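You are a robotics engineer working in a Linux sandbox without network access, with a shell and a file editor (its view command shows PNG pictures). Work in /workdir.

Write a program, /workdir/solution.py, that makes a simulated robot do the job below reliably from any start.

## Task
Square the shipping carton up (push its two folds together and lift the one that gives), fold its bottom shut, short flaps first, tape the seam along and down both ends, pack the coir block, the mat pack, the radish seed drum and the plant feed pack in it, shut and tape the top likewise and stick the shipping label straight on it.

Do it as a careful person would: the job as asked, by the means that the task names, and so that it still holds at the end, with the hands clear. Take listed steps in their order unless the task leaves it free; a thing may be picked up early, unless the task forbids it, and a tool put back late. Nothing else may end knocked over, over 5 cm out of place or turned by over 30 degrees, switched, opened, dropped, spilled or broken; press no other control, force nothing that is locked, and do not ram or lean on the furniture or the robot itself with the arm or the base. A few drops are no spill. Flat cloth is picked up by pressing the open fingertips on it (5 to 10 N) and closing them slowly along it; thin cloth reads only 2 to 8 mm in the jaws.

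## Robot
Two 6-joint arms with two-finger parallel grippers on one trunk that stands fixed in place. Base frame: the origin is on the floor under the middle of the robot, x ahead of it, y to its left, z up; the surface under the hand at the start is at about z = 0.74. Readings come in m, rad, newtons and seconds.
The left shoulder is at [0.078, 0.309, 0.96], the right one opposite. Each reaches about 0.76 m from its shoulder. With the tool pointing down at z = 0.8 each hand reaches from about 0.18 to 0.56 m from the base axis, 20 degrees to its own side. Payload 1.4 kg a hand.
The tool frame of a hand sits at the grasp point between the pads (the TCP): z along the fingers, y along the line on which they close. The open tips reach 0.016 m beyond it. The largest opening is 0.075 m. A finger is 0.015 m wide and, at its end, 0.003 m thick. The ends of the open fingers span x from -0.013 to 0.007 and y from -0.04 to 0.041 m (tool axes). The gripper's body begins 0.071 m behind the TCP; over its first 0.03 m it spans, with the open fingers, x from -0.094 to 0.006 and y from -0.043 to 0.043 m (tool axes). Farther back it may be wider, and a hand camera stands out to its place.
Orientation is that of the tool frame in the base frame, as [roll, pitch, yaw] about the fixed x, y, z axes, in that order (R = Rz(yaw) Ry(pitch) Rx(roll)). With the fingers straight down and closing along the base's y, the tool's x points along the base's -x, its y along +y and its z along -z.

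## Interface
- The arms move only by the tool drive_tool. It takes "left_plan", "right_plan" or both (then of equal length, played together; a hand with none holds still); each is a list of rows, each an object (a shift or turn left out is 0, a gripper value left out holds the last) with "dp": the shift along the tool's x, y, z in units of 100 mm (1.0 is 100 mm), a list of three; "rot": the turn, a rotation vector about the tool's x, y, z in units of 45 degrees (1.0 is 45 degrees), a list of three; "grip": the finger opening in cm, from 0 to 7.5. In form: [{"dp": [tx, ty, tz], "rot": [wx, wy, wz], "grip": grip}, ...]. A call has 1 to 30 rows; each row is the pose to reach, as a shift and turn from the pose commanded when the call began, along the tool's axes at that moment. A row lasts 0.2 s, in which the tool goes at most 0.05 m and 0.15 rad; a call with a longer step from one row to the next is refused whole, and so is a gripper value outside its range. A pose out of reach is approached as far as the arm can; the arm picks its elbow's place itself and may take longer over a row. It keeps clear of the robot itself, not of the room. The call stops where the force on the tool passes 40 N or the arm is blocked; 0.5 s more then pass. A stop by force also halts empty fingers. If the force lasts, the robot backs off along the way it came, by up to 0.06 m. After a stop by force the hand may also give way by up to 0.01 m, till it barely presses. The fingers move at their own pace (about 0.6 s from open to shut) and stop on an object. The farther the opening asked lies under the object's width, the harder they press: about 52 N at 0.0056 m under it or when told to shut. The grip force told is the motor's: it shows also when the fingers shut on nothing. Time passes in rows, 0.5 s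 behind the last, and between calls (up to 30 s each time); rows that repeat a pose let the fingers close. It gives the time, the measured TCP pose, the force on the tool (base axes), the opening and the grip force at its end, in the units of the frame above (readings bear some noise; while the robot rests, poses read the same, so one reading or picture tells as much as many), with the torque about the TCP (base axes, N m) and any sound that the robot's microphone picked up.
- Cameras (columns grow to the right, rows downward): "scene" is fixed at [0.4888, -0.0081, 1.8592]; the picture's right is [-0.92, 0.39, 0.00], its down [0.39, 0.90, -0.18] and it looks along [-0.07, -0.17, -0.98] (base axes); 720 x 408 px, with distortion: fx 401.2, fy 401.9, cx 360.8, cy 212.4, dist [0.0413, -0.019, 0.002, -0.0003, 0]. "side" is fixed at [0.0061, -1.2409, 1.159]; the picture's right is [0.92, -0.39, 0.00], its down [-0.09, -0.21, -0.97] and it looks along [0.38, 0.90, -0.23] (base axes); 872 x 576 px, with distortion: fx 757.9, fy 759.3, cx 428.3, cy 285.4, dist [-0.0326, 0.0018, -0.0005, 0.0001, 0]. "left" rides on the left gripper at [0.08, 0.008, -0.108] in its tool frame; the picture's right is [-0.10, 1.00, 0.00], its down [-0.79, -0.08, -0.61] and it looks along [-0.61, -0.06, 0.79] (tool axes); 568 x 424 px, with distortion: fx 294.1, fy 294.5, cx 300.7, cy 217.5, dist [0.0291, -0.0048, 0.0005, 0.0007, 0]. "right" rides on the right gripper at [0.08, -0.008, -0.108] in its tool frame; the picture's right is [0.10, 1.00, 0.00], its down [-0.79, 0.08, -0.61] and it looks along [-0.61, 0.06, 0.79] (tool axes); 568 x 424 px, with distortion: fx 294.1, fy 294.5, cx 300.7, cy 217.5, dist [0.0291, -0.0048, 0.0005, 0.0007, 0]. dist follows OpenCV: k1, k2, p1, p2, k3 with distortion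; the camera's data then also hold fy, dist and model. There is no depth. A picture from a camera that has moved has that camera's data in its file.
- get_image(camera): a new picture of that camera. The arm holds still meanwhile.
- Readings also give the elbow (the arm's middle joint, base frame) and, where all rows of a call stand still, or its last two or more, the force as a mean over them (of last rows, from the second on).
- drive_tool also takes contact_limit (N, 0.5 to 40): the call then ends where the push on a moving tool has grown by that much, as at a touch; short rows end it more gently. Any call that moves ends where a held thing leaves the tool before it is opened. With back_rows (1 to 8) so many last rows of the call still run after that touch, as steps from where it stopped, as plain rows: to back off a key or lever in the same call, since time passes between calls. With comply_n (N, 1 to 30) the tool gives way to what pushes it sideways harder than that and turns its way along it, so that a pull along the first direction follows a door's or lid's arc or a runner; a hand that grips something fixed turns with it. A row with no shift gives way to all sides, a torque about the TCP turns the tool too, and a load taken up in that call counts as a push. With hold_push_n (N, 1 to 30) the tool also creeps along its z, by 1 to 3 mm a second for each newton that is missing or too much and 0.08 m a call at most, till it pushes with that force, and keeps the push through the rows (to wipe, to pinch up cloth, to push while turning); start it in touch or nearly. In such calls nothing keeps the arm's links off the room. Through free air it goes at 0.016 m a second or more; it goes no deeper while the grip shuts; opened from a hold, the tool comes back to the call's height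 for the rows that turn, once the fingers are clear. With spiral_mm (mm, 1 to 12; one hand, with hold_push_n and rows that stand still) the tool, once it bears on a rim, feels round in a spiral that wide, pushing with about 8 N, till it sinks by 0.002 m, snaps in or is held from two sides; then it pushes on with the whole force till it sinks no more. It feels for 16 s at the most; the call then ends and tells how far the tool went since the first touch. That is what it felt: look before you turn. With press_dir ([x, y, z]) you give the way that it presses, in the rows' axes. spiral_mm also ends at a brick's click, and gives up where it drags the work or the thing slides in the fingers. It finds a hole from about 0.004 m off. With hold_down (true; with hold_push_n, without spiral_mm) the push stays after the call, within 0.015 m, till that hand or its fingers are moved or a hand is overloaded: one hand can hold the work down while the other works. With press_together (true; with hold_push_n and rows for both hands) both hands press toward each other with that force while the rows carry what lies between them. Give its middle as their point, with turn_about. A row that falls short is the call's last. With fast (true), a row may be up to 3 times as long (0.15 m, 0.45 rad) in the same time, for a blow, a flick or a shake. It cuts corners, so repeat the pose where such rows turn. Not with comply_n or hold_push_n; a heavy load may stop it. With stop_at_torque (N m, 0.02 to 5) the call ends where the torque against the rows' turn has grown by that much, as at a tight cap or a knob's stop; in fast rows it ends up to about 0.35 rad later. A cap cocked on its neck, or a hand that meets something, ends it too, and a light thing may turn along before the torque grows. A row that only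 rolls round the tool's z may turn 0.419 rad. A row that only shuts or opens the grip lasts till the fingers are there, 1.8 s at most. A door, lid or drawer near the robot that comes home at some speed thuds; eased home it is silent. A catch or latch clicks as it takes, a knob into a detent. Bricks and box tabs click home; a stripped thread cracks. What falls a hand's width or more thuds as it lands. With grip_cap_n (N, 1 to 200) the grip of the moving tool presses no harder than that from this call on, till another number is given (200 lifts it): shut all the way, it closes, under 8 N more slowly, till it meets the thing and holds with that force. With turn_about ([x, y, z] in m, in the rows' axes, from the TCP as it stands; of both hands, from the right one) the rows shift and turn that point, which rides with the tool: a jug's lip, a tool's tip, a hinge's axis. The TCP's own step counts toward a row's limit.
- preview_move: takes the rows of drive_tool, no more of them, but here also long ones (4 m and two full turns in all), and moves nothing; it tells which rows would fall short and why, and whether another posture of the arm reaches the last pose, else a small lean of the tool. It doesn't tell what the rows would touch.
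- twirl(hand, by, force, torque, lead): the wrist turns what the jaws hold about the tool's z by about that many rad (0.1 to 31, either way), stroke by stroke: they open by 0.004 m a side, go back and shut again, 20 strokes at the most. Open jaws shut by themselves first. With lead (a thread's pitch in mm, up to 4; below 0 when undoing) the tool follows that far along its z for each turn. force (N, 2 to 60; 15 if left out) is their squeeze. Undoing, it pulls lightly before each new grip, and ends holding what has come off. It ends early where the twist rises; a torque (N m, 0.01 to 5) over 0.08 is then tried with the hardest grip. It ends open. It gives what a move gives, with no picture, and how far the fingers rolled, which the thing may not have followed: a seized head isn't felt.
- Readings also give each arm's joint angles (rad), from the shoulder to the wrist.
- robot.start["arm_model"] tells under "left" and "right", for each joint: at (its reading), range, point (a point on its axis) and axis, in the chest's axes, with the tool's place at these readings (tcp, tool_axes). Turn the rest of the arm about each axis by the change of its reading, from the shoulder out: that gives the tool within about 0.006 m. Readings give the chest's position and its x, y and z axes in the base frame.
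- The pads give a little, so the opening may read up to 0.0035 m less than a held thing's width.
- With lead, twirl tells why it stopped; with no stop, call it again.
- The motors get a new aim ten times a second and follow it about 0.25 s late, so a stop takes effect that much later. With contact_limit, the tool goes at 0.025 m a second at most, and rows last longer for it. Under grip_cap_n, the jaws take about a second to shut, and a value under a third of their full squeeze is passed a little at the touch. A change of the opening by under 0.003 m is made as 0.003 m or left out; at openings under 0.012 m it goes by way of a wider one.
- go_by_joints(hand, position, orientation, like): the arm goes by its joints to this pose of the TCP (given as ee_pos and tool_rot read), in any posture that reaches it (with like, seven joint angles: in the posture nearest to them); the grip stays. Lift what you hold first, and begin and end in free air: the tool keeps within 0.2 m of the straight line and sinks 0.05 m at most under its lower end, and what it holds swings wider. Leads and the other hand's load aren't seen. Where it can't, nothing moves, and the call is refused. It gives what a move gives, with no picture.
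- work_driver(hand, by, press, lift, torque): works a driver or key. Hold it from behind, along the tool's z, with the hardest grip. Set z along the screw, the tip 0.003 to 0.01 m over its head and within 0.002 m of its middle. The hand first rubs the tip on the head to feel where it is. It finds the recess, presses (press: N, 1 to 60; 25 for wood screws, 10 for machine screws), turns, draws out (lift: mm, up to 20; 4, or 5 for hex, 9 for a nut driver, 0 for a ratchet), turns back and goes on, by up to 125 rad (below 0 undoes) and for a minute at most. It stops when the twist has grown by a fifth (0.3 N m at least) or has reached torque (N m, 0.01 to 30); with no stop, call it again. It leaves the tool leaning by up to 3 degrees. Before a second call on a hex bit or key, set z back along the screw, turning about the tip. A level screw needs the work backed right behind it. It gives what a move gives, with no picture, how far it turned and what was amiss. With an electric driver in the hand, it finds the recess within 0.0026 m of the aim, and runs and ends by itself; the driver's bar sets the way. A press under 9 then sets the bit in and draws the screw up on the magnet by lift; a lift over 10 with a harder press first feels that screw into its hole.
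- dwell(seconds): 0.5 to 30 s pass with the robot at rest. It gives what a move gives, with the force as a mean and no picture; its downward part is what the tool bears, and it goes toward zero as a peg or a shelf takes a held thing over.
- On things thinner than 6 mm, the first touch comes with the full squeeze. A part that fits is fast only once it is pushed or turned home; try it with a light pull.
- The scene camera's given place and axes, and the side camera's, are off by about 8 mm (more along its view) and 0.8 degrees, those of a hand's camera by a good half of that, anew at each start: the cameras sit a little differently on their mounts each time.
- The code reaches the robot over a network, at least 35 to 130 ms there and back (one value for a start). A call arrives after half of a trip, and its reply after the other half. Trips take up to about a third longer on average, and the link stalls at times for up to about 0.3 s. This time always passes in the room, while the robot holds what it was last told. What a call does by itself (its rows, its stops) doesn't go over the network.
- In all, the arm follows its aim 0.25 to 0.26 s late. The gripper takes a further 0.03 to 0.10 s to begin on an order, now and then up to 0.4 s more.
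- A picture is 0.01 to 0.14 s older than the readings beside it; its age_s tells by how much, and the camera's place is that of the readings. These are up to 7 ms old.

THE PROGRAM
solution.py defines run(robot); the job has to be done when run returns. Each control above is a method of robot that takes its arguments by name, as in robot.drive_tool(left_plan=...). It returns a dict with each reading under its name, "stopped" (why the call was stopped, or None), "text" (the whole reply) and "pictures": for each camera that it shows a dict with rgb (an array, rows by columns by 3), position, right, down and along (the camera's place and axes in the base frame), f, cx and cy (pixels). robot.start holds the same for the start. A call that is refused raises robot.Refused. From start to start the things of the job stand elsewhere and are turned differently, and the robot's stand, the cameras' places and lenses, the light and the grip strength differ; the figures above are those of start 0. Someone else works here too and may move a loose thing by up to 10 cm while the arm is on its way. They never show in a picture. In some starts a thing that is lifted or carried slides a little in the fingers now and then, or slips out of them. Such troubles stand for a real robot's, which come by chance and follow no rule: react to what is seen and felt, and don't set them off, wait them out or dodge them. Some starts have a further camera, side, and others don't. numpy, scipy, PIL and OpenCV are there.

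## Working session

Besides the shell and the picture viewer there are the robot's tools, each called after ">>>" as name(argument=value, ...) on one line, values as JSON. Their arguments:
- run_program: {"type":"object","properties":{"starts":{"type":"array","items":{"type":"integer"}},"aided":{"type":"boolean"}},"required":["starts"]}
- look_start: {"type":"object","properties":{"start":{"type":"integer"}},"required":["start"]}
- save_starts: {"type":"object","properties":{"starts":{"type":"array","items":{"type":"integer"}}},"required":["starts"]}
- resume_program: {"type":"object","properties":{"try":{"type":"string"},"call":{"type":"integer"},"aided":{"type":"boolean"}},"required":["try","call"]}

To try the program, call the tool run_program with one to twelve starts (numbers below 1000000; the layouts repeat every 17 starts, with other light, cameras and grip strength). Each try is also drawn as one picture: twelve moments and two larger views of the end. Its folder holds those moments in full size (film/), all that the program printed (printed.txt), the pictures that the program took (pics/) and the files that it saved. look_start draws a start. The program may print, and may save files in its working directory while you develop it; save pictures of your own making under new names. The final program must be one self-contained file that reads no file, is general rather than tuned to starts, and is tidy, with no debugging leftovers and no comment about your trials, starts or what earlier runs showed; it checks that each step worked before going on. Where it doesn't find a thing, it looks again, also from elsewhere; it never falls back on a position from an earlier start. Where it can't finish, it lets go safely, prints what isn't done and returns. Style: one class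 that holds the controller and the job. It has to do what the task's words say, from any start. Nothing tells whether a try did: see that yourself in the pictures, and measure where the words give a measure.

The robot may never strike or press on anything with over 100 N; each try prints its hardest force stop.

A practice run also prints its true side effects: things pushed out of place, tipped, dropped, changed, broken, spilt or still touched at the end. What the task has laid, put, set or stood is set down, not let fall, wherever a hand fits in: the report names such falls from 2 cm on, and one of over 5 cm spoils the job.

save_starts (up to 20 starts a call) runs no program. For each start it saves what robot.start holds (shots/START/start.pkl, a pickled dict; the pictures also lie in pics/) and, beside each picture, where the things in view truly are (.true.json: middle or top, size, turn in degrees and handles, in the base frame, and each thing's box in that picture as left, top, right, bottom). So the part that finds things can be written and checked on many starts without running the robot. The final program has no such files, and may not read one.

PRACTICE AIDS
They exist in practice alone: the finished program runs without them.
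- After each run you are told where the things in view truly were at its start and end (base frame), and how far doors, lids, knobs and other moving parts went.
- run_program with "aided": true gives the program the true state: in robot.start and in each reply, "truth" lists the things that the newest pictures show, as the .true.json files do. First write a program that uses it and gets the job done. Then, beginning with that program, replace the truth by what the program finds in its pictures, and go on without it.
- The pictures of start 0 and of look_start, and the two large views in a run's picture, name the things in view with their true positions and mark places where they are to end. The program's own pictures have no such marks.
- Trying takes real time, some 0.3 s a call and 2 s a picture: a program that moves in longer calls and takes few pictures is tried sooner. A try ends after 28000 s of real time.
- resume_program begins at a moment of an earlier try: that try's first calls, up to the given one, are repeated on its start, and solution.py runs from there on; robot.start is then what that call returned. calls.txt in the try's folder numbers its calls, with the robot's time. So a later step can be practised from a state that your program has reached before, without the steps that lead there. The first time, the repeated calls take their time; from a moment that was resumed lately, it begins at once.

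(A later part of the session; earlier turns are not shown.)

>>> run_program(starts=[114,115,116,118,119,121,122,123,124,126,128,129], aided=true)

```text
start 114: the program ran to its end; ended at 1469 s after 792 calls; force stops 0; side effects: none; picture: runs/109_start114/film.png
truly, at the start (base frame, m): shipping carton middle [0.465, -0.009, 0.751], turned -89.0 degrees; coir block middle [0.525, 0.164, 0.765], turned -179.0 degrees; shipping carton inside top [0.421, -0.01, 0.828], turned -89.0 degrees; mat pack middle [0.67, 0.006, 0.763], turned 102.0 degrees; radish seed drum middle [0.556, -0.349, 0.771], turned 34.0 degrees; plant feed pack middle [0.703, -0.275, 0.77], turned 137.0 degrees; shipping label middle [0.458, 0.301, 0.825], turned -89.0 degrees; shipping carton left bottom flap middle [0.38, 0.019, 0.758], turned to 0.0 degrees (shut 90.0, open 0.0); shipping carton back bottom flap middle [0.38, -0.161, 0.76], turned to 0.0 degrees (shut 90.0, open 0.0); shipping carton front bottom flap middle [0.376, -0.011, 0.751], turned to 0.0 degrees (shut 90.0, open 0.0); shipping carton left wall middle [0.465, 0.021, 0.758], turned to 2.0 degrees (shut 90.0, open 0.0); shipping carton back wall middle [0.468, -0.159, 0.76], turned to 178.0 degrees (shut 90.0, open 0.0); shipping carton left top flap middle [0.549, 0.023, 0.758], turned to 0.0 degrees (shut 90.0, open 0.0); label feeder middle [0.484, 0.302, 0.787], turned -89.0 degrees; shipping carton front top flap middle [0.554, -0.007, 0.751], turned to 0.0 degrees (shut 90.0, open 0.0); shipping carton back top flap middle [0.557, -0.157, 0.76], turned to 0.0 degrees (shut 90.0, open 0.0)
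truly, at the end (base frame, m): shipping carton middle [0.389, -0.101, 0.802], turned 157.0 degrees; shipping label middle [0.437, -0.004, 0.854], turned -112.0 degrees
truly, parts that move: shipping carton left bottom flap turns from 90 (shut) to 0 (open) degrees: 0 at the start, 0 to 152.7 on the way, 89.9 at the end; shipping carton back bottom flap turns from 90 (shut) to 0 (open) degrees: 0 at the start, -9 to 90.5 on the way, 90 at the end; shipping carton front bottom flap turns from 90 (shut) to 0 (open) degrees: 0 at the start, -2.1 to 90.6 on the way, 90 at the end; shipping carton left wall turns from 90 (shut) to 0 (open) degrees: 2 at the start, 2 to 135 on the way, 90.5 at the end; shipping carton back wall turns from 90 (shut) to 0 (open) degrees: 178 at the start, 45 to 178 on the way, 89.5 at the end; shipping carton left top flap turns from 90 (shut) to 0 (open) degrees: 0 at the start, -1.5 to 140.8 on the way, 90.3 at the end; shipping carton front top flap turns from 90 (shut) to 0 (open) degrees: 0 at the start, -6 to 90.5 on the way, 90.3 at the end; shipping carton back top flap turns from 90 (shut) to 0 (open) degrees: 0 at the start, -1.1 to 90.4 on the way, 90.3 at the end
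The carton is packed, taped and labelled.

start 115: the program ran to its end; ended at 1621 s after 895 calls; force stops 0; side effects: none; picture: runs/109_start115/film.png
truly, at the start (base frame, m): shipping carton middle [0.357, 0.069, 0.742], turned -65.0 degrees; coir block middle [0.573, 0.121, 0.756], turned 124.0 degrees; shipping carton inside top [0.317, 0.05, 0.819], turned -65.0 degrees; mat pack middle [0.624, 0.254, 0.754], turned -16.0 degrees; radish seed drum middle [0.411, -0.24, 0.762], turned 164.0 degrees; plant feed pack middle [0.562, -0.191, 0.761], turned -114.0 degrees; shipping label middle [0.405, 0.307, 0.815], turned -102.0 degrees; shipping carton back bottom flap middle [0.341, -0.104, 0.751], turned to 0.0 degrees (shut 90.0, open 0.0); shipping carton right bottom flap middle [0.358, -0.13, 0.745], turned to -0.0 degrees (shut 90.0, open 0.0); shipping carton back wall middle [0.421, -0.066, 0.751], turned to 178.0 degrees (shut 90.0, open 0.0); shipping carton right wall middle [0.434, -0.094, 0.745], turned to 2.0 degrees (shut 90.0, open 0.0); shipping carton front bottom flap middle [0.277, 0.031, 0.742], turned to 0.0 degrees (shut 90.0, open 0.0); shipping carton left bottom flap middle [0.268, 0.06, 0.749], turned to 0.0 degrees (shut 90.0, open 0.0); shipping carton left wall middle [0.344, 0.097, 0.749], turned to 2.0 degrees (shut 90.0, open 0.0); shipping carton back top flap middle [0.502, -0.028, 0.751], turned to 0.0 degrees (shut 90.0, open 0.0); shipping carton right top flap middle [0.511, -0.057, 0.745], turned to -0.0 degrees (shut 90.0, open 0.0)
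truly, at the end (base frame, m): shipping carton middle [0.453, 0.038, 0.793], turned -24.0 degrees; shipping label middle [0.428, -0.013, 0.845], turned -115.0 degrees; green tape gun middle [0.37, -0.391, 0.769], turned -9.0 degrees
truly, parts that move: shipping carton back bottom flap turns from 90 (shut) to 0 (open) degrees: 0 at the start, -9.7 to 90.7 on the way, 90 at the end; shipping carton right bottom flap turns from 90 (shut) to 0 (open) degrees: -0 at the start, -0 to 151.8 on the way, 89.7 at the end; shipping carton back wall turns from 90 (shut) to 0 (open) degrees: 178 at the start, 45 to 178 on the way, 90 at the end; shipping carton right wall turns from 90 (shut) to 0 (open) degrees: 2 at the start, 2 to 135 on the way, 90 at the end; shipping carton front bottom flap turns from 90 (shut) to 0 (open) degrees: 0 at the start, -2 to 90.7 on the way, 90.2 at the end; shipping carton left bottom flap turns from 90 (shut) to 0 (open) degrees: 0 at the start, 0 to 152.5 on the way, 90 at the end; shipping carton left wall turns from 90 (shut) to 0 (open) degrees: 2 at the start, 2 to 135 on the way, 90 at the end; shipping carton back top flap turns from 90 (shut) to 0 (open) degrees: 0 at the start, -5.1 to 90.4 on the way, 90.3 at the end
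While pushing the mat pack nearer: the mat pack has moved.
While pushing the mat pack nearer: the mat pack has moved.
While pushing the mat pack nearer: the mat pack has moved.
While packing the mat pack: the mat pack is not where it was.
The carton is packed, taped and labelled.

start 116: the program ran to its end; ended at 1631 s after 921 calls; force stops 0; side effects: none; picture: runs/109_start116/film.png
truly, at the start (base frame, m): shipping carton middle [0.437, -0.041, 0.749], turned -87.0 degrees; coir block middle [0.507, 0.211, 0.763], turned -125.0 degrees; shipping carton inside top [0.392, -0.043, 0.826], turned -87.0 degrees; mat pack middle [0.327, 0.182, 0.761], turned 13.0 degrees; radish seed drum middle [0.554, -0.322, 0.769], turned -87.0 degrees; plant feed pack middle [0.271, -0.253, 0.768], turned -43.0 degrees; shipping label middle [0.404, 0.372, 0.823], turned -101.0 degrees; shipping carton front bottom flap middle [0.348, -0.045, 0.749], turned to 0.0 degrees (shut 90.0, open 0.0); shipping carton back bottom flap middle [0.355, -0.195, 0.758], turned to 0.0 degrees (shut 90.0, open 0.0); shipping carton left bottom flap middle [0.35, -0.015, 0.756], turned to 0.0 degrees (shut 90.0, open 0.0); shipping carton right bottom flap middle [0.36, -0.224, 0.752], turned to -0.0 degrees (shut 90.0, open 0.0); shipping carton back wall middle [0.443, -0.191, 0.758], turned to 178.0 degrees (shut 90.0, open 0.0); shipping carton left wall middle [0.435, -0.011, 0.756], turned to 2.0 degrees (shut 90.0, open 0.0); shipping carton right wall middle [0.445, -0.221, 0.752], turned to 2.0 degrees (shut 90.0, open 0.0); shipping carton front top flap middle [0.525, -0.037, 0.749], turned to 0.0 degrees (shut 90.0, open 0.0); shipping carton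 left top flap middle [0.52, -0.007, 0.756], turned to 0.0 degrees (shut 90.0, open 0.0)
truly, at the end (base frame, m): shipping carton middle [0.385, -0.106, 0.8], turned 157.0 degrees; shipping label middle [0.429, -0.016, 0.852], turned -114.0 degrees; green tape gun middle [0.369, -0.477, 0.776], turned 12.0 degrees; label feeder middle [0.43, 0.367, 0.785], turned -101.0 degrees
truly, parts that move: shipping carton front bottom flap turns from 90 (shut) to 0 (open) degrees: 0 at the start, -2.1 to 90.8 on the way, 90 at the end; shipping carton back bottom flap turns from 90 (shut) to 0 (open) degrees: 0 at the start, -8.9 to 90.7 on the way, 90.2 at the end; shipping carton left bottom flap turns from 90 (shut) to 0 (open) degrees: 0 at the start, 0 to 156.8 on the way, 89.9 at the end; shipping carton right bottom flap turns from 90 (shut) to 0 (open) degrees: -0 at the start, -0 to 151.9 on the way, 90 at the end; shipping carton back wall turns from 90 (shut) to 0 (open) degrees: 178 at the start, 45 to 178 on the way, 89.5 at the end; shipping carton left wall turns from 90 (shut) to 0 (open) degrees: 2 at the start, 2 to 135 on the way, 90.5 at the end; shipping carton right wall turns from 90 (shut) to 0 (open) degrees: 2 at the start, 2 to 135 on the way, 90.5 at the end; shipping carton front top flap turns from 90 (shut) to 0 (open) degrees: 0 at the start, -5.6 to 90.4 on the way, 90.3 at the end
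While packing the radish seed drum: the radish seed drum has moved.
While packing the radish seed drum: a move was cut short: stopped in row 1 (right hand): the held thing left the tool; the commanded pose is now the measured one.
While packing the plant feed pack: a move was cut short: left hand out of reach, approached as far as the arm can.
While taping the top: the tape gun does not move on.
The carton is packed, taped and labelled.

start 118: the program ran to its end; ended at 1463 s after 765 calls; force stops 0; side effects: none; picture: runs/109_start118/film.png
truly, at the start (base frame, m): shipping carton middle [0.373, 0.052, 0.733], turned -93.0 degrees; coir block middle [0.603, 0.196, 0.747], turned -59.0 degrees; shipping carton inside top [0.329, 0.055, 0.81], turned -93.0 degrees; mat pack middle [0.315, 0.254, 0.745], turned -161.0 degrees; radish seed drum middle [0.562, 0.098, 0.753], turned 90.0 degrees; plant feed pack middle [0.514, -0.251, 0.752], turned 127.0 degrees; shipping label middle [0.488, 0.332, 0.806], turned -91.0 degrees; shipping carton back bottom flap middle [0.277, -0.093, 0.742], turned to 0.0 degrees (shut 90.0, open 0.0); shipping carton back wall middle [0.365, -0.097, 0.742], turned to 178.0 degrees (shut 90.0, open 0.0); shipping carton front bottom flap middle [0.285, 0.057, 0.733], turned to 0.0 degrees (shut 90.0, open 0.0); shipping carton left bottom flap middle [0.29, 0.087, 0.74], turned to 0.0 degrees (shut 90.0, open 0.0); shipping carton left wall middle [0.375, 0.082, 0.74], turned to 2.0 degrees (shut 90.0, open 0.0); shipping carton back top flap middle [0.454, -0.102, 0.742], turned to 0.0 degrees (shut 90.0, open 0.0); shipping carton front top flap middle [0.462, 0.048, 0.733], turned to 0.0 degrees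 (shut 90.0, open 0.0); shipping carton left top flap middle [0.46, 0.078, 0.74], turned to 0.0 degrees (shut 90.0, open 0.0); label feeder middle [0.514, 0.332, 0.769], turned -91.0 degrees
truly, at the end (base frame, m): shipping carton middle [0.388, -0.102, 0.784], turned 156.0 degrees; shipping label middle [0.43, -0.009, 0.836], turned -114.0 degrees
truly, parts that move: shipping carton back bottom flap turns from 90 (shut) to 0 (open) degrees: 0 at the start, -8.9 to 90.8 on the way, 90 at the end; shipping carton back wall turns from 90 (shut) to 0 (open) degrees: 178 at the start, 45 to 178 on the way, 90.4 at the end; shipping carton front bottom flap turns from 90 (shut) to 0 (open) degrees: 0 at the start, -2.4 to 90.8 on the way, 90 at the end; shipping carton left bottom flap turns from 90 (shut) to 0 (open) degrees: 0 at the start, 0 to 151.1 on the way, 89.9 at the end; shipping carton left wall turns from 90 (shut) to 0 (open) degrees: 2 at the start, 2 to 135 on the way, 89.6 at the end; shipping carton back top flap turns from 90 (shut) to 0 (open) degrees: 0 at the start, -1.4 to 90.4 on the way, 90.3 at the end; shipping carton front top flap turns from 90 (shut) to 0 (open) degrees: 0 at the start, -5.5 to 90.4 on the way, 90.3 at the end; shipping carton left top flap turns from 90 (shut) to 0 (open) degrees: 0 at the start, 0 to 140.7 on the way, 90.4 at the end
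The carton is packed, taped and labelled.

start 119: the program ran to its end; ended at 1704 s after 933 calls; force stops 1, the hardest at 40 N; side effects: none; picture: runs/109_start119/film.png
truly, at the start (base frame, m): shipping carton middle [0.417, -0.068, 0.74], turned -89.0 degrees; coir block middle [0.435, 0.126, 0.754], turned -72.0 degrees; shipping carton inside top [0.373, -0.069, 0.816], turned -89.0 degrees; mat pack middle [0.63, 0.001, 0.752], turned -98.0 degrees; radish seed drum middle [0.63, -0.273, 0.76], turned -25.0 degrees; plant feed pack middle [0.45, -0.371, 0.759], turned -70.0 degrees; shipping label middle [0.535, 0.134, 0.813], turned -81.0 degrees; shipping carton back bottom flap middle [0.332, -0.22, 0.749], turned to 0.0 degrees (shut 90.0, open 0.0); shipping carton right bottom flap middle [0.337, -0.25, 0.742], turned to -0.0 degrees (shut 90.0, open 0.0); shipping carton back wall middle [0.421, -0.218, 0.749], turned to 178.0 degrees (shut 90.0, open 0.0); shipping carton right wall middle [0.422, -0.248, 0.742], turned to 2.0 degrees (shut 90.0, open 0.0); shipping carton left bottom flap middle [0.332, -0.04, 0.746], turned to 0.0 degrees (shut 90.0, open 0.0); shipping carton front bottom flap middle [0.328, -0.07, 0.74], turned to 0.0 degrees (shut 90.0, open 0.0); shipping carton left wall middle [0.416, -0.038, 0.746], turned to 2.0 degrees (shut 90.0, open 0.0); shipping carton back top flap middle [0.51, -0.216, 0.749], turned to 0.0 degrees (shut 90.0, open 0.0); shipping carton right top flap middle [0.507, -0.246, 0.742], turned to -0.0 degrees (shut 90.0, open 0.0)
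truly, at the end (base frame, m): shipping carton middle [0.382, -0.157, 0.79], turned 149.0 degrees; shipping label middle [0.436, -0.085, 0.843], turned -122.0 degrees
truly, parts that move: shipping carton back bottom flap turns from 90 (shut) to 0 (open) degrees: 0 at the start, -11.6 to 90.4 on the way, 90.1 at the end; shipping carton right bottom flap turns from 90 (shut) to 0 (open) degrees: -0 at the start, -0 to 149.6 on the way, 89.9 at the end; shipping carton back wall turns from 90 (shut) to 0 (open) degrees: 178 at the start, 45 to 178 on the way, 91.4 at the end; shipping carton right wall turns from 90 (shut) to 0 (open) degrees: 2 at the start, 2 to 135 on the way, 88.6 at the end; shipping carton left bottom flap turns from 90 (shut) to 0 (open) degrees: 0 at the start, 0 to 162.4 on the way, 89.8 at the end; shipping carton front bottom flap turns from 90 (shut) to 0 (open) degrees: 0 at the start, -4.1 to 90.6 on the way, 90 at the end; shipping carton left wall turns from 90 (shut) to 0 (open) degrees: 2 at the start, 2 to 135 on the way, 88.6 at the end; shipping carton back top flap turns from 90 (shut) to 0 (open) degrees: 0 at the start, -1.4 to 90.4 on the way, 90.3 at the end
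While squaring the carton: a move was cut short: stopped in row 6 (left hand): the force on the tool passed its limit at 40 N (the readings are from after the stop); the commanded pose is now the measured one.
While squaring the carton: a move was cut short: stopped in row 9 (right hand): the arm was blocked; the commanded pose is now the measured one.
While taping the bottom: the gun is not in the fingers.
While laying the tape gun ready: the gun is not in the fingers.
The carton is packed, taped and labelled.

start 121: the program ran to its end; ended at 1672 s after 889 calls; force stops 0; side effects: none; picture: runs/109_start121/film.png
truly, at the start (base frame, m): shipping carton middle [0.337, -0.026, 0.743], turned -2.0 degrees; coir block middle [0.609, 0.209, 0.757], turned 57.0 degrees; shipping carton inside top [0.336, -0.07, 0.82], turned -2.0 degrees; mat pack middle [0.283, 0.182, 0.755], turned -163.0 degrees; radish seed drum middle [0.487, -0.256, 0.763], turned 141.0 degrees; plant feed pack middle [0.28, -0.238, 0.762], turned -122.0 degrees; shipping label middle [0.407, 0.359, 0.816], turned -80.0 degrees; shipping carton left bottom flap middle [0.304, -0.109, 0.75], turned to 0.0 degrees (shut 90.0, open 0.0); shipping carton front bottom flap middle [0.334, -0.114, 0.743], turned to 0.0 degrees (shut 90.0, open 0.0); shipping carton left top flap middle [0.31, 0.06, 0.75], turned to 0.0 degrees (shut 90.0, open 0.0); shipping carton left wall middle [0.307, -0.025, 0.75], turned to 2.0 degrees (shut 90.0, open 0.0); shipping carton front top flap middle [0.34, 0.063, 0.743], turned to 0.0 degrees (shut 90.0, open 0.0); shipping carton back bottom flap middle [0.484, -0.119, 0.752], turned to 0.0 degrees (shut 90.0, open 0.0);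 shipping carton back top flap middle [0.49, 0.058, 0.752], turned to 0.0 degrees (shut 90.0, open 0.0); shipping carton back wall middle [0.487, -0.031, 0.752], turned to 178.0 degrees (shut 90.0, open 0.0); shipping carton right bottom flap middle [0.514, -0.117, 0.746], turned to -0.0 degrees (shut 90.0, open 0.0)
truly, at the end (base frame, m): shipping carton middle [0.391, -0.102, 0.794], turned 157.0 degrees; shipping label middle [0.443, -0.01, 0.846], turned -113.0 degrees; green tape gun middle [0.431, -0.471, 0.77], turned -4.0 degrees; label feeder middle [0.432, 0.364, 0.779], turned -80.0 degrees
truly, parts that move: shipping carton left bottom flap turns from 90 (shut) to 0 (open) degrees: 0 at the start, 0 to 151.6 on the way, 89.9 at the end; shipping carton front bottom flap turns from 90 (shut) to 0 (open) degrees: 0 at the start, -2.3 to 90.6 on the way, 90 at the end; shipping carton left top flap turns from 90 (shut) to 0 (open) degrees: 0 at the start, -1.4 to 140.7 on the way, 90.1 at the end; shipping carton left wall turns from 90 (shut) to 0 (open) degrees: 2 at the start, 2 to 135 on the way, 89.3 at the end; shipping carton front top flap turns from 90 (shut) to 0 (open) degrees: 0 at the start, -4.4 to 90.5 on the way, 90.3 at the end; shipping carton back bottom flap turns from 90 (shut) to 0 (open) degrees: 0 at the start, -9.1 to 90.5 on the way, 90 at the end; shipping carton back top flap turns from 90 (shut) to 0 (open) degrees: 0 at the start, -1.4 to 90.4 on the way, 90.3 at the end; shipping carton back wall turns from 90 (shut) to 0 (open) degrees: 178 at the start, 45 to 178 on the way, 90.7 at the end
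While packing the coir block: the coir block is not where it was.
The carton is packed, taped and labelled.

start 122: the program ran to its end; ended at 1329 s after 768 calls; force stops 0; side effects: none; picture: runs/109_start122/film.png
truly, at the start (base frame, m): shipping carton middle [0.337, -0.103, 0.746], turned -90.0 degrees; coir block middle [0.51, 0.085, 0.76], turned -102.0 degrees; shipping carton inside top [0.292, -0.103, 0.823], turned -90.0 degrees; mat pack middle [0.366, 0.161, 0.758], turned -179.0 degrees; radish seed drum middle [0.584, -0.252, 0.766], turned -169.0 degrees; plant feed pack middle [0.593, -0.146, 0.765], turned 173.0 degrees; shipping label middle [0.383, 0.327, 0.82], turned -101.0 degrees; shipping carton back wall middle [0.338, -0.253, 0.755], turned to 178.0 degrees (shut 90.0, open 0.0); shipping carton back bottom flap middle [0.249, -0.253, 0.755], turned to 0.0 degrees (shut 90.0, open 0.0); shipping carton back top flap middle [0.427, -0.252, 0.755], turned to 0.0 degrees (shut 90.0, open 0.0); shipping carton left wall middle [0.337, -0.073, 0.753], turned to 2.0 degrees (shut 90.0, open 0.0); shipping carton front bottom flap middle [0.248, -0.103, 0.746], turned to 0.0 degrees (shut 90.0, open 0.0); shipping carton front top flap middle [0.426, -0.102, 0.746], turned to 0.0 degrees (shut 90.0, open 0.0); shipping carton left bottom flap middle [0.252, -0.073, 0.753], turned to 0.0 degrees (shut 90.0, open 0.0); shipping carton left top flap middle [0.422, -0.072, 0.753], turned to 0.0 degrees (shut 90.0, open 0.0); label feeder middle [0.409, 0.322, 0.782], turned -101.0 degrees
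truly, at the end (base frame, m): shipping carton middle [0.385, -0.101, 0.797], turned 157.0 degrees; shipping label middle [0.426, -0.012, 0.849], turned -113.0 degrees; label feeder middle [0.409, 0.322, 0.782], turned -100.0 degrees
truly, parts that move: shipping carton back wall turns from 90 (shut) to 0 (open) degrees: 178 at the start, 45 to 178 on the way, 89.3 at the end; shipping carton back bottom flap turns from 90 (shut) to 0 (open) degrees: 0 at the start, -9.7 to 90.5 on the way, 90 at the end; shipping carton back top flap turns from 90 (shut) to 0 (open) degrees: 0 at the start, -1.3 to 90.4 on the way, 90.3 at the end; shipping carton left wall turns from 90 (shut) to 0 (open) degrees: 2 at the start, 2 to 135 on the way, 90.7 at the end; shipping carton front bottom flap turns from 90 (shut) to 0 (open) degrees: 0 at the start, -2 to 90.6 on the way, 90 at the end; shipping carton front top flap turns from 90 (shut) to 0 (open) degrees: 0 at the start, -6.2 to 90.4 on the way, 90.3 at the end; shipping carton left bottom flap turns from 90 (shut) to 0 (open) degrees: 0 at the start, 0 to 154.2 on the way, 89.7 at the end; shipping carton left top flap turns from 90 (shut) to 0 (open) degrees: 0 at the start, -0.1 to 140.7 on the way, 90 at the end
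While packing the coir block: the coir block has moved.
The carton is packed, taped and labelled.

start 123: the program ran to its end; ended at 2313 s after 1314 calls; force stops 0; side effects: none; picture: runs/109_start123/film.png
truly, at the start (base frame, m): coir block middle [0.65, 0.048, 0.751], turned 142.0 degrees; shipping carton inside top [0.404, -0.117, 0.813], turned -108.0 degrees; mat pack middle [0.449, 0.062, 0.749], turned 83.0 degrees; radish seed drum middle [0.666, -0.221, 0.757], turned -145.0 degrees; plant feed pack middle [0.347, -0.413, 0.756], turned 28.0 degrees; shipping label middle [0.567, 0.214, 0.81], turned -85.0 degrees; shipping carton back bottom flap middle [0.317, -0.247, 0.746], turned to 0.0 degrees (shut 90.0, open 0.0); shipping carton right bottom flap middle [0.312, -0.277, 0.739], turned to -0.0 degrees (shut 90.0, open 0.0); shipping carton back wall middle [0.402, -0.274, 0.746], turned to 178.0 degrees (shut 90.0, open 0.0); shipping carton right wall middle [0.392, -0.302, 0.739], turned to 2.0 degrees (shut 90.0, open 0.0); shipping carton front bottom flap middle [0.362, -0.104, 0.737], turned to 0.0 degrees (shut 90.0, open 0.0); shipping carton left bottom flap middle [0.375, -0.076, 0.743], turned to 0.0 degrees (shut 90.0, open 0.0); shipping carton back top flap middle [0.486, -0.3, 0.746], turned to 0.0 degrees (shut 90.0, open 0.0); shipping carton right top flap middle [0.473, -0.328, 0.739], turned to -0.0 degrees (shut 90.0, open 0.0); shipping carton left wall middle [0.456, -0.102, 0.743], turned to 2.0 degrees (shut 90.0, open 0.0); shipping carton front top flap middle [0.531, -0.157, 0.737], turned to 0.0 degrees (shut 90.0, open 0.0)
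truly, at the end (base frame, m): shipping carton middle [0.401, -0.113, 0.787], turned 159.0 degrees; shipping label middle [0.44, -0.015, 0.84], turned -111.0 degrees; green tape gun middle [0.445, -0.624, 0.764], turned 6.0 degrees
truly, parts that move: shipping carton back bottom flap turns from 90 (shut) to 0 (open) degrees: 0 at the start, -9 to 90.6 on the way, 90 at the end; shipping carton right bottom flap turns from 90 (shut) to 0 (open) degrees: -0 at the start, -0 to 151.9 on the way, 89.9 at the end; shipping carton back wall turns from 90 (shut) to 0 (open) degrees: 178 at the start, 45 to 178 on the way, 90.9 at the end; shipping carton right wall turns from 90 (shut) to 0 (open) degrees: 2 at the start, 2 to 135 on the way, 89.1 at the end; shipping carton front bottom flap turns from 90 (shut) to 0 (open) degrees: 0 at the start, -2.2 to 90.7 on the way, 90 at the end; shipping carton left bottom flap turns from 90 (shut) to 0 (open) degrees: 0 at the start, 0 to 153 on the way, 89.9 at the end; shipping carton back top flap turns from 90 (shut) to 0 (open) degrees: 0 at the start, -1.4 to 90.4 on the way, 90.3 at the end; shipping carton right top flap turns from 90 (shut) to 0 (open) degrees: -0 at the start, -0.6 to 144.9 on the way, 90 at the end
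While taping the bottom: the roller has left its track.
While taping the bottom: the roller has left its track.
While taping the bottom: the roller has left its track.
While standing the carton bottom up at -24 degrees: the carton has moved.
While taping the bottom: the roller has left its track.
The carton is packed, taped and labelled.

start 124: the program ran to its end; ended at 1578 s after 884 calls; force stops 0; side effects: plant feed pack was let fall 2 cm into its place; picture: runs/109_start124/film.png
truly, at the start (base frame, m): shipping carton middle [0.406, 0.003, 0.736], turned -92.0 degrees; coir block middle [0.597, 0.152, 0.75], turned 82.0 degrees; shipping carton inside top [0.361, 0.005, 0.812], turned -92.0 degrees; mat pack middle [0.628, 0.032, 0.748], turned -19.0 degrees; radish seed drum middle [0.606, -0.323, 0.756], turned 131.0 degrees; plant feed pack middle [0.614, -0.239, 0.755], turned -28.0 degrees; shipping label middle [0.417, 0.313, 0.809], turned -92.0 degrees; shipping carton left bottom flap middle [0.322, 0.037, 0.742], turned to 0.0 degrees (shut 90.0, open 0.0); shipping carton left wall middle [0.407, 0.033, 0.742], turned to 2.0 degrees (shut 90.0, open 0.0); shipping carton front bottom flap middle [0.317, 0.007, 0.736], turned to 0.0 degrees (shut 90.0, open 0.0); green tape gun middle [0.447, -0.461, 0.763], turned 2.0 degrees; shipping carton left top flap middle [0.492, 0.03, 0.742], turned to 0.0 degrees (shut 90.0, open 0.0); label feeder middle [0.443, 0.312, 0.771], turned -92.0 degrees; shipping carton front top flap middle [0.494, 0.0, 0.736], turned to 0.0 degrees (shut 90.0, open 0.0); shipping carton back bottom flap middle [0.311, -0.143, 0.745], turned to 0.0 degrees (shut 90.0, open 0.0); shipping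 carton back wall middle [0.4, -0.147, 0.745], turned to 178.0 degrees (shut 90.0, open 0.0)
truly, at the end (base frame, m): shipping carton middle [0.39, -0.103, 0.786], turned 156.0 degrees; shipping label middle [0.429, -0.014, 0.839], turned -114.0 degrees; label feeder middle [0.443, 0.312, 0.771], turned -92.0 degrees
truly, parts that move: shipping carton left bottom flap turns from 90 (shut) to 0 (open) degrees: 0 at the start, 0 to 152.4 on the way, 89.7 at the end; shipping carton left wall turns from 90 (shut) to 0 (open) degrees: 2 at the start, 2 to 135 on the way, 88.4 at the end; shipping carton front bottom flap turns from 90 (shut) to 0 (open) degrees: 0 at the start, -2.1 to 90.5 on the way, 90 at the end; shipping carton left top flap turns from 90 (shut) to 0 (open) degrees: 0 at the start, -1 to 140.8 on the way, 90 at the end; shipping carton front top flap turns from 90 (shut) to 0 (open) degrees: 0 at the start, -4.9 to 90.4 on the way, 90.3 at the end; shipping carton back bottom flap turns from 90 (shut) to 0 (open) degrees: 0 at the start, -8.3 to 90.5 on the way, 90 at the end; shipping carton back wall turns from 90 (shut) to 0 (open) degrees: 178 at the start, 45 to 178 on the way, 91.6 at the end; shipping carton right bottom flap turns from 90 (shut) to 0 (open) degrees: -0 at the start, -0 to 154.1 on the way, 89.7 at the end
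While laying the tape gun ready: a move was cut short: stopped in row 5 (right hand): the held thing left the tool; the commanded pose is now the measured one.
The carton is packed, taped and labelled.

start 126: the program ran to its end; ended at 1405 s after 790 calls; force stops 0; side effects: none; picture: runs/109_start126/film.png
truly, at the start (base frame, m): shipping carton middle [0.336, 0.032, 0.739], turned -75.0 degrees; coir block middle [0.611, 0.342, 0.754], turned 72.0 degrees; shipping carton inside top [0.293, 0.021, 0.816], turned -75.0 degrees; mat pack middle [0.507, 0.211, 0.752], turned -90.0 degrees; radish seed drum middle [0.264, -0.3, 0.76], turned 65.0 degrees; plant feed pack middle [0.509, -0.249, 0.759], turned 119.0 degrees; shipping label middle [0.329, 0.335, 0.813], turned -88.0 degrees; shipping carton back bottom flap middle [0.289, -0.136, 0.748], turned to 0.0 degrees (shut 90.0, open 0.0); shipping carton front bottom flap middle [0.251, 0.009, 0.739], turned to 0.0 degrees (shut 90.0, open 0.0); shipping carton left bottom flap middle [0.246, 0.039, 0.746], turned to 0.0 degrees (shut 90.0, open 0.0); shipping carton back wall middle [0.375, -0.112, 0.748], turned to 178.0 degrees (shut 90.0, open 0.0); shipping carton right bottom flap middle [0.301, -0.164, 0.742], turned to -0.0 degrees (shut 90.0, open 0.0); shipping carton left wall middle [0.328, 0.061, 0.746], turned to 2.0 degrees (shut 90.0, open 0.0); shipping carton right wall middle [0.383, -0.142, 0.742], turned to 2.0 degrees (shut 90.0, open 0.0); shipping carton back top flap middle [0.461, -0.089, 0.748], turned to 0.0 degrees (shut 90.0, open 0.0); shipping carton front top flap middle [0.422, 0.055, 0.739], turned to 0.0 degrees (shut 90.0, open 0.0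)
truly, at the end (base frame, m): shipping carton middle [0.385, -0.102, 0.79], turned 157.0 degrees; shipping label middle [0.426, -0.016, 0.842], turned -113.0 degrees; label feeder middle [0.355, 0.336, 0.775], turned -88.0 degrees
truly, parts that move: shipping carton back bottom flap turns from 90 (shut) to 0 (open) degrees: 0 at the start, -9.3 to 90.7 on the way, 90.2 at the end; shipping carton front bottom flap turns from 90 (shut) to 0 (open) degrees: 0 at the start, -2.2 to 90.7 on the way, 90 at the end; shipping carton left bottom flap turns from 90 (shut) to 0 (open) degrees: 0 at the start, 0 to 152.9 on the way, 89.9 at the end; shipping carton back wall turns from 90 (shut) to 0 (open) degrees: 178 at the start, 45 to 178 on the way, 90.4 at the end; shipping carton right bottom flap turns from 90 (shut) to 0 (open) degrees: -0 at the start, -0 to 151.7 on the way, 90 at the end; shipping carton left wall turns from 90 (shut) to 0 (open) degrees: 2 at the start, 2 to 135 on the way, 89.6 at the end; shipping carton right wall turns from 90 (shut) to 0 (open) degrees: 2 at the start, 2 to 135 on the way, 89.6 at the end; shipping carton back top flap turns from 90 (shut) to 0 (open) degrees: 0 at the start, -1.4 to 90.4 on the way, 90.3 at the end
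The carton is packed, taped and labelled.

start 128: the program ran to its end; ended at 1609 s after 810 calls; force stops 0; side effects: none; picture: runs/109_start128/film.png
truly, at the start (base frame, m): shipping carton middle [0.466, 0.202, 0.746], turned 38.0 degrees; coir block middle [0.593, 0.511, 0.761], turned 117.0 degrees; shipping carton inside top [0.493, 0.166, 0.823], turned 38.0 degrees; mat pack middle [0.355, 0.364, 0.759], turned 120.0 degrees; radish seed drum middle [0.515, -0.126, 0.767], turned -91.0 degrees; plant feed pack middle [0.504, -0.009, 0.766], turned 162.0 degrees; shipping label middle [0.386, 0.53, 0.82], turned -81.0 degrees; shipping carton left top flap middle [0.39, 0.251, 0.753], turned to 0.0 degrees (shut 90.0, open 0.0); shipping carton front top flap middle [0.412, 0.272, 0.746], turned to 0.0 degrees (shut 90.0, open 0.0); shipping carton left wall middle [0.442, 0.183, 0.753], turned to 2.0 degrees (shut 90.0, open 0.0); shipping carton left bottom flap middle [0.494, 0.116, 0.753], turned to 0.0 degrees (shut 90.0, open 0.0); shipping carton back top flap middle [0.531, 0.363, 0.756], turned to 0.0 degrees (shut 90.0, open 0.0); shipping carton front bottom flap middle [0.52, 0.131, 0.746], turned to 0.0 degrees (shut 90.0, open 0.0); label feeder middle [0.412, 0.534, 0.782], turned -81.0 degrees; shipping carton right top flap middle [0.557, 0.379, 0.749], turned to -0.0 degrees (shut 90.0, open 0.0); shipping carton back wall middle [0.585, 0.293, 0.756], turned to 178.0 degrees (shut 90.0, open 0.0)
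truly, at the end (base frame, m): shipping carton middle [0.449, 0.035, 0.797], turned -24.0 degrees; shipping label middle [0.43, -0.017, 0.85], turned -115.0 degrees; label feeder middle [0.412, 0.534, 0.782], turned -81.0 degrees
truly, parts that move: shipping carton left top flap turns from 90 (shut) to 0 (open) degrees: 0 at the start, -2 to 146 on the way, 91.2 at the end; shipping carton front top flap turns from 90 (shut) to 0 (open) degrees: 0 at the start, -0.8 to 90.5 on the way, 90.4 at the end; shipping carton left wall turns from 90 (shut) to 0 (open) degrees: 2 at the start, 2 to 135 on the way, 90.3 at the end; shipping carton left bottom flap turns from 90 (shut) to 0 (open) degrees: 0 at the start, 0 to 150.3 on the way, 89.7 at the end; shipping carton back top flap turns from 90 (shut) to 0 (open) degrees: 0 at the start, -7.9 to 90.5 on the way, 90.4 at the end; shipping carton front bottom flap turns from 90 (shut) to 0 (open) degrees: 0 at the start, -2 to 90.5 on the way, 90 at the end; shipping carton right top flap turns from 90 (shut) to 0 (open) degrees: -0 at the start, -0.6 to 139.9 on the way, 91.2 at the end; shipping carton back wall turns from 90 (shut) to 0 (open) degrees: 178 at the start, 45 to 178 on the way, 89.7 at the end
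The carton is packed, taped and labelled.

start 129: the program ran to its end; ended at 1613 s after 891 calls; force stops 0; side effects: none; picture: runs/109_start129/film.png
truly, at the start (base frame, m): shipping carton middle [0.454, 0.058, 0.749], turned -65.0 degrees; coir block middle [0.481, 0.422, 0.764], turned -159.0 degrees; shipping carton inside top [0.414, 0.039, 0.826], turned -65.0 degrees; mat pack middle [0.27, 0.23, 0.762], turned -87.0 degrees; radish seed drum middle [0.658, 0.109, 0.77], turned 174.0 degrees; plant feed pack middle [0.705, -0.201, 0.769], turned -135.0 degrees; shipping label middle [0.261, 0.397, 0.823], turned -84.0 degrees; label feeder middle [0.287, 0.399, 0.785], turned -84.0 degrees; shipping carton front bottom flap middle [0.373, 0.02, 0.749], turned to 0.0 degrees (shut 90.0, open 0.0); shipping carton left bottom flap middle [0.364, 0.049, 0.756], turned to 0.0 degrees (shut 90.0, open 0.0); shipping carton back bottom flap middle [0.437, -0.116, 0.759], turned to 0.0 degrees (shut 90.0, open 0.0); shipping carton left wall middle [0.441, 0.085, 0.756], turned to 2.0 degrees (shut 90.0, open 0.0); shipping carton right bottom flap middle [0.453, -0.141, 0.752], turned to -0.0 degrees (shut 90.0, open 0.0); shipping carton left top flap middle [0.518, 0.121, 0.756], turned to 0.0 degrees (shut 90.0, open 0.0); shipping carton back wall middle [0.517, -0.078, 0.759], turned to 178.0 degrees (shut 90.0, open 0.0); shipping carton front top flap middle [0.535, 0.095, 0.749], turned to 0.0 degrees (shut 90.0, open 0.0)
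truly, at the end (base frame, m): shipping carton middle [0.379, -0.1, 0.8], turned 157.0 degrees; shipping label middle [0.412, -0.015, 0.852], turned -114.0 degrees; label feeder middle [0.284, 0.432, 0.785], turned -84.0 degrees
truly, parts that move: shipping carton front bottom flap turns from 90 (shut) to 0 (open) degrees: 0 at the start, -2.2 to 90.7 on the way, 90 at the end; shipping carton left bottom flap turns from 90 (shut) to 0 (open) degrees: 0 at the start, 0 to 153.6 on the way, 89.9 at the end; shipping carton back bottom flap turns from 90 (shut) to 0 (open) degrees: 0 at the start, -9.6 to 90.6 on the way, 90.2 at the end; shipping carton left wall turns from 90 (shut) to 0 (open) degrees: 2 at the start, 2 to 135 on the way, 90.3 at the end; shipping carton right bottom flap turns from 90 (shut) to 0 (open) degrees: -0 at the start, -0 to 152 on the way, 89.7 at the end; shipping carton left top flap turns from 90 (shut) to 0 (open) degrees: 0 at the start, -0.4 to 140.7 on the way, 91.2 at the end; shipping carton back wall turns from 90 (shut) to 0 (open) degrees: 178 at the start, 45 to 178 on the way, 89.7 at the end; shipping carton front top flap turns from 90 (shut) to 0 (open) degrees: 0 at the start, -6 to 90.5 on the way, 90.4 at the end
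While taping the bottom: a move was cut short: stopped in row 5 (right hand): the held thing left the tool; the commanded pose is now the measured one.
While putting the tape gun back: a move was cut short: stopped in row 11 (right hand): the held thing left the tool; the commanded pose is now the measured one.
The carton is packed, taped and labelled.
```

```bash
cd /workdir; grep -c BUG runs/109_*/log.txt | grep -v ":0"; grep -h "check strip" runs/109_*/log.txt | awk '{print $3}' | sort | uniq -c; grep -n "roll \|check \|landed\|TROUBLE\|^>>\|^==" runs/109_start123/log.txt | sed -n '/taping the bottom/,/tipping/p' | cut -c1-150 | head -110
```

```text
      1 0.034
      2 0.048
      1 0.062
     23 0.064
435:>> taping the bottom
447:   check roller [0.0, 0.007, 0.002] 0.7677934
456:   landed [0.079, 0.001, 0.009]
462:   landed [0.122, 0.0, -0.052]
464:   roll -0.172 [0.121, -0.001, -0.054] [-0.0, 0.1, 0.5] -7,-1,-7 
466:   roll -0.154 [0.12, -0.001, -0.034] [-0.0, 0.1, 0.9] -7,-1,-7 rip
468:   roll -0.141 [0.12, -0.0, -0.02] [-0.0, 0.2, 1.1] -7,-1,-7 
470:   roll -0.136 [0.121, -0.0, -0.013] [-0.0, 0.2, 1.3] -7,-1,-7 rip
475:   landed [0.09, 0.003, 0.015]
478:   roll -0.091 [0.091, 0.001, 0.014] [-0.0, -0.1, 0.0] -7,-1,-7 
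481:   roll -0.067 [0.074, 0.002, 0.014] [-0.3, -0.2, 0.0] -7,-1,-7 rip
483:   roll -0.055 [0.062, 0.002, 0.014] [-0.5, -0.4, 0.0] -8,-1,-7 rip
485:   roll -0.044 [0.044, 0.0, 0.014] [-0.5, -0.4, 0.0] -8,-1,-7 rip
487:   roll -0.04 [0.042, 0.0, 0.014] [-0.6, -0.4, 0.0] -8,-1,-7 
493:   roll -0.04 [0.042, 0.003, 0.014] [-0.1, -0.2, 0.0] -8,-1,-7 
495:   roll -0.016 [0.016, 0.001, 0.014] [-0.1, -0.2, 0.0] -8,-1,-7 rip
497:   roll 0.008 [-0.008, -0.002, 0.014] [-0.1, -0.1, 0.0] -9,-1,-7 rip
499:   roll 0.032 [-0.034, -0.002, 0.014] [-0.0, 0.0, 0.0] -9,-1,-7 rip
501:   roll 0.056 [-0.058, -0.001, 0.014] [0.1, 0.1, 0.0] -9,-1,-7 rip
503:   roll 0.074 [-0.076, -0.001, 0.014] [0.1, 0.2, 0.0] -9,-1,-7 rip
505:   roll 0.088 [-0.09, -0.002, 0.014] [0.3, 0.3, 0.0] -9,-1,-7 rip
507:   roll 0.091 [-0.092, -0.002, 0.014] [0.3, 0.5, 0.0] -9,-1,-7 
511:   landed [-0.123, 0.009, -0.011]
514:   roll 0.145 [-0.118, -0.002, -0.014] [-0.0, 0.1, -0.4] -10,-2,-7 
516:   roll 0.159 [-0.12, -0.005, -0.04] [-0.0, 0.5, -0.0] -13,-5,-7 
518:   roll 0.145 [-0.121, -0.004, -0.022] [0.0, 0.3, 0.2] -13,-6,-7 
521:   roll 0.159 [-0.121, -0.002, -0.036] [0.0, 0.4, 0.3] -14,-6,-7 
523:   roll 0.171 [-0.12, 0.001, -0.044] [0.0, 0.4, 0.2] -14,-6,-7 
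525:   roll 0.145 [-0.12, 0.001, -0.019] [0.0, 0.3, 0.1] -14,-6,-7 
528:   roll 0.159 [-0.121, 0.001, -0.035] [0.0, 0.2, 0.2] -14,-6,-7 
530:   roll 0.171 [-0.12, 0.001, -0.046] [0.0, 0.2, 0.2] -14,-6,-7 
533:   roll 0.145 [-0.12, -0.0, -0.019] [0.0, 0.2, 0.1] -14,-6,-7 
536:   roll 0.159 [-0.113, -0.005, -0.034] [0.0, 0.5, 0.1] -17,-9,-7 
538:   roll 0.171 [-0.117, -0.004, -0.044] [0.0, 0.8, 0.0] -20,-12,-7 
541:   roll 0.161 [-0.111, -0.009, -0.036] [0.0, 0.6, -0.0] -23,-15,-7 
543:   roll 0.171 [-0.115, -0.006, -0.046] [0.0, 1.0, 0.0] -26,-17,-7 
546:   roll 0.171 [-0.114, -0.005, -0.046] [0.0, 0.4, 0.0] -29,-20,-6 
548:   roll 0.181 [-0.117, -0.004, -0.057] [0.0, 0.7, 0.1] -32,-23,-6 
554:   check tape False 38 9.5 riprip ripriprip ripripripripriprip 
577:   check strip 0.034 [0.49000000953674316, 0.5, 0.3499999940395355, 0.0, 0.0, 0.0, 0.0]
591:== 430 taping the bottom
593:>> setting the carton straight, bottom up
623:== 452 setting the carton straight, bottom up
625:>> taping the bottom
637:   check roller [0.0, -0.004, 0.0] 0.8532972
644:   landed [0.079, -0.001, 0.007]
651:   landed [0.123, 0.0, -0.053]
653:   roll -0.172 [0.12, -0.003, -0.054] [-0.0, 0.2, 0.5] -7,0,4 
655:   roll -0.154 [0.12, -0.0, -0.034] [-0.0, 0.2, 0.9] -7,2,4 rip
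657:   roll -0.141 [0.12, 0.0, -0.02] [-0.0, 0.2, 1.1] -7,2,4 
659:   roll -0.136 [0.12, 0.0, -0.014] [-0.0, 0.2, 1.4] -7,3,4 rip
664:   landed [0.09, 0.004, 0.015]
666:   roll -0.091 [0.091, 0.002, 0.014] [0.0, -0.1, 0.0] -8,3,4 
668:   roll -0.067 [0.078, 0.002, 0.014] [-0.4, -0.2, 0.0] -8,3,4 
671:   roll -0.057 [0.067, 0.003, 0.014] [-0.7, -0.4, 0.0] -8,3,4 rip
673:   roll -0.049 [0.051, 0.001, 0.014] [-0.8, -0.5, 0.0] -8,3,4 rip
675:   roll -0.04 [0.038, 0.0, 0.014] [-0.7, -0.6, 0.0] -8,3,4 rip
682:   roll -0.04 [0.037, 0.003, 0.014] [0.1, -0.2, 0.0] -8,3,4 
684:   roll -0.016 [0.021, 0.001, 0.014] [-0.1, -0.2, 0.0] -9,3,4 rip
686:   roll 0.007 [-0.005, -0.001, 0.014] [-0.1, -0.2, 0.0] -9,3,4 rip
688:   roll 0.031 [-0.03, -0.002, 0.014] [-0.2, -0.1, 0.0] -9,3,4 rip
690:   roll 0.055 [-0.059, -0.001, 0.014] [-0.0, -0.0, 0.0] -8,2,4 rip
692:   roll 0.073 [-0.076, -0.0, 0.014] [0.1, 0.0, 0.0] -7,2,4 rip
694:   roll 0.087 [-0.091, -0.0, 0.014] [0.2, 0.1, 0.0] -7,2,4 rip
696:   roll 0.091 [-0.093, -0.001, 0.014] [0.3, 0.1, 0.0] -7,2,4 
700:   landed [-0.119, 0.009, -0.01]
703:   roll 0.145 [-0.109, -0.005, -0.012] [0.0, 0.4, -0.6] -11,-2,4 
705:   roll 0.159 [-0.112, -0.007, -0.034] [0.0, 0.8, -0.6] -14,-5,4 
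708:   roll 0.145 [-0.108, -0.01, -0.019] [0.0, 0.7, -0.1] -17,-8,4 
710:   roll 0.159 [-0.112, -0.006, -0.031] [0.0, 1.1, -0.3] -20,-10,4 
713:   roll 0.171 [-0.116, -0.002, -0.042] [0.0, 1.3, -0.6] -23,-13,4 
716:   roll 0.161 [-0.107, -0.009, -0.034] [0.0, 0.6, -0.2] -26,-16,4 
718:   roll 0.171 [-0.11, -0.007, -0.046] [0.0, 1.1, -0.2] -29,-19,4 
721:TROUBLE the roller has left its track tape:2202 tape_seam:1797 roll_tape:1759 press:1753 roller_miss:1730
748:== 531 taping the bottom
750:>> setting the carton straight, bottom up
780:== 553 setting the carton straight, bottom up
782:>> taping the bottom
794:   check roller [0.0, -0.009, -0.003] 0.87261146
802:   landed [0.078, -0.003, 0.007]
808:   landed [0.123, 0.001, -0.052]
811:   roll -0.172 [0.12, -0.002, -0.055] [-0.0, 0.1, 0.6] -5,0,9 
813:   roll -0.154 [0.12, 0.0, -0.032] [-0.0, 0.1, 0.8] -5,3,9 rip
815:   roll -0.14 [0.12, 0.0, -0.018] [-0.0, 0.1, 1.0] -5,3,9 
817:   roll -0.136 [0.12, -0.0, -0.015] [-0.0, 0.1, 1.3] -5,3,9 rip
821:   landed [0.09, 0.004, 0.015]
823:   roll -0.091 [0.09, 0.002, 0.014] [0.0, -0.2, 0.0] -6,3,9 rip
825:   roll -0.067 [0.075, 0.0, 0.014] [-0.2, -0.2, 0.0] -6,3,9 
827:   roll -0.055 [0.062, 0.0, 0.014] [-0.5, -0.2, 0.0] -6,3,9 rip
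829:   roll -0.044 [0.05, 0.001, 0.014] [-0.7, -0.3, 0.0] -6,3,9 rip
832:   roll -0.04 [0.047, 0.002, 0.014] [-0.9, -0.4, 0.0] -6,3,9 
834:   roll -0.04 [0.039, 0.001, 0.014] [-0.9, -0.4, 0.0] -6,3,9 
842:   roll -0.04 [0.039, 0.002, 0.014] [0.0, -0.2, 0.0] -7,3,9 
844:   roll -0.016 [0.021, -0.0, 0.014] [-0.1, -0.2, 0.0] -7,3,9 rip
846:   roll 0.007 [-0.006, -0.0, 0.014] [-0.2, -0.1, 0.0] -7,3,9 rip
848:   roll 0.031 [-0.031, -0.0, 0.014] [-0.2, -0.1, 0.0] -7,3,9 rip
850:   roll 0.055 [-0.059, -0.0, 0.014] [-0.1, -0.1, 0.0] -6,3,9 rip
852:   roll 0.073 [-0.078, -0.0, 0.014] [0.1, -0.1, 0.0] -5,3,9 rip
854:   roll 0.087 [-0.09, -0.001, 0.014] [0.2, 0.0, 0.0] -5,2,9 rip
856:   roll 0.091 [-0.092, -0.002, 0.014] [0.2, 0.2, 0.0] -4,2,9 
860:   landed [-0.118, 0.007, -0.013]
863:   roll 0.145 [-0.108, -0.005, -0.013] [0.0, 0.4, -0.5] -9,-2,9 rip
866:   roll 0.159 [-0.11, -0.007, -0.032] [0.0, 0.8, -0.7] -12,-5,9 rip
869:TROUBLE the roller has left its track tape:2202 tape_seam:1797 roll_tape:1759 press:1753 roller_miss:1730
896:== 628 taping the bottom
898:>> setting the carton straight, bottom up
929:== 650 setting the carton straight, bottom up
931:>> taping the bottom
943:   check roller [0.0, -0.008, -0.001] 0.8623989
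950:   landed [0.078, -0.002, 0.008]
```

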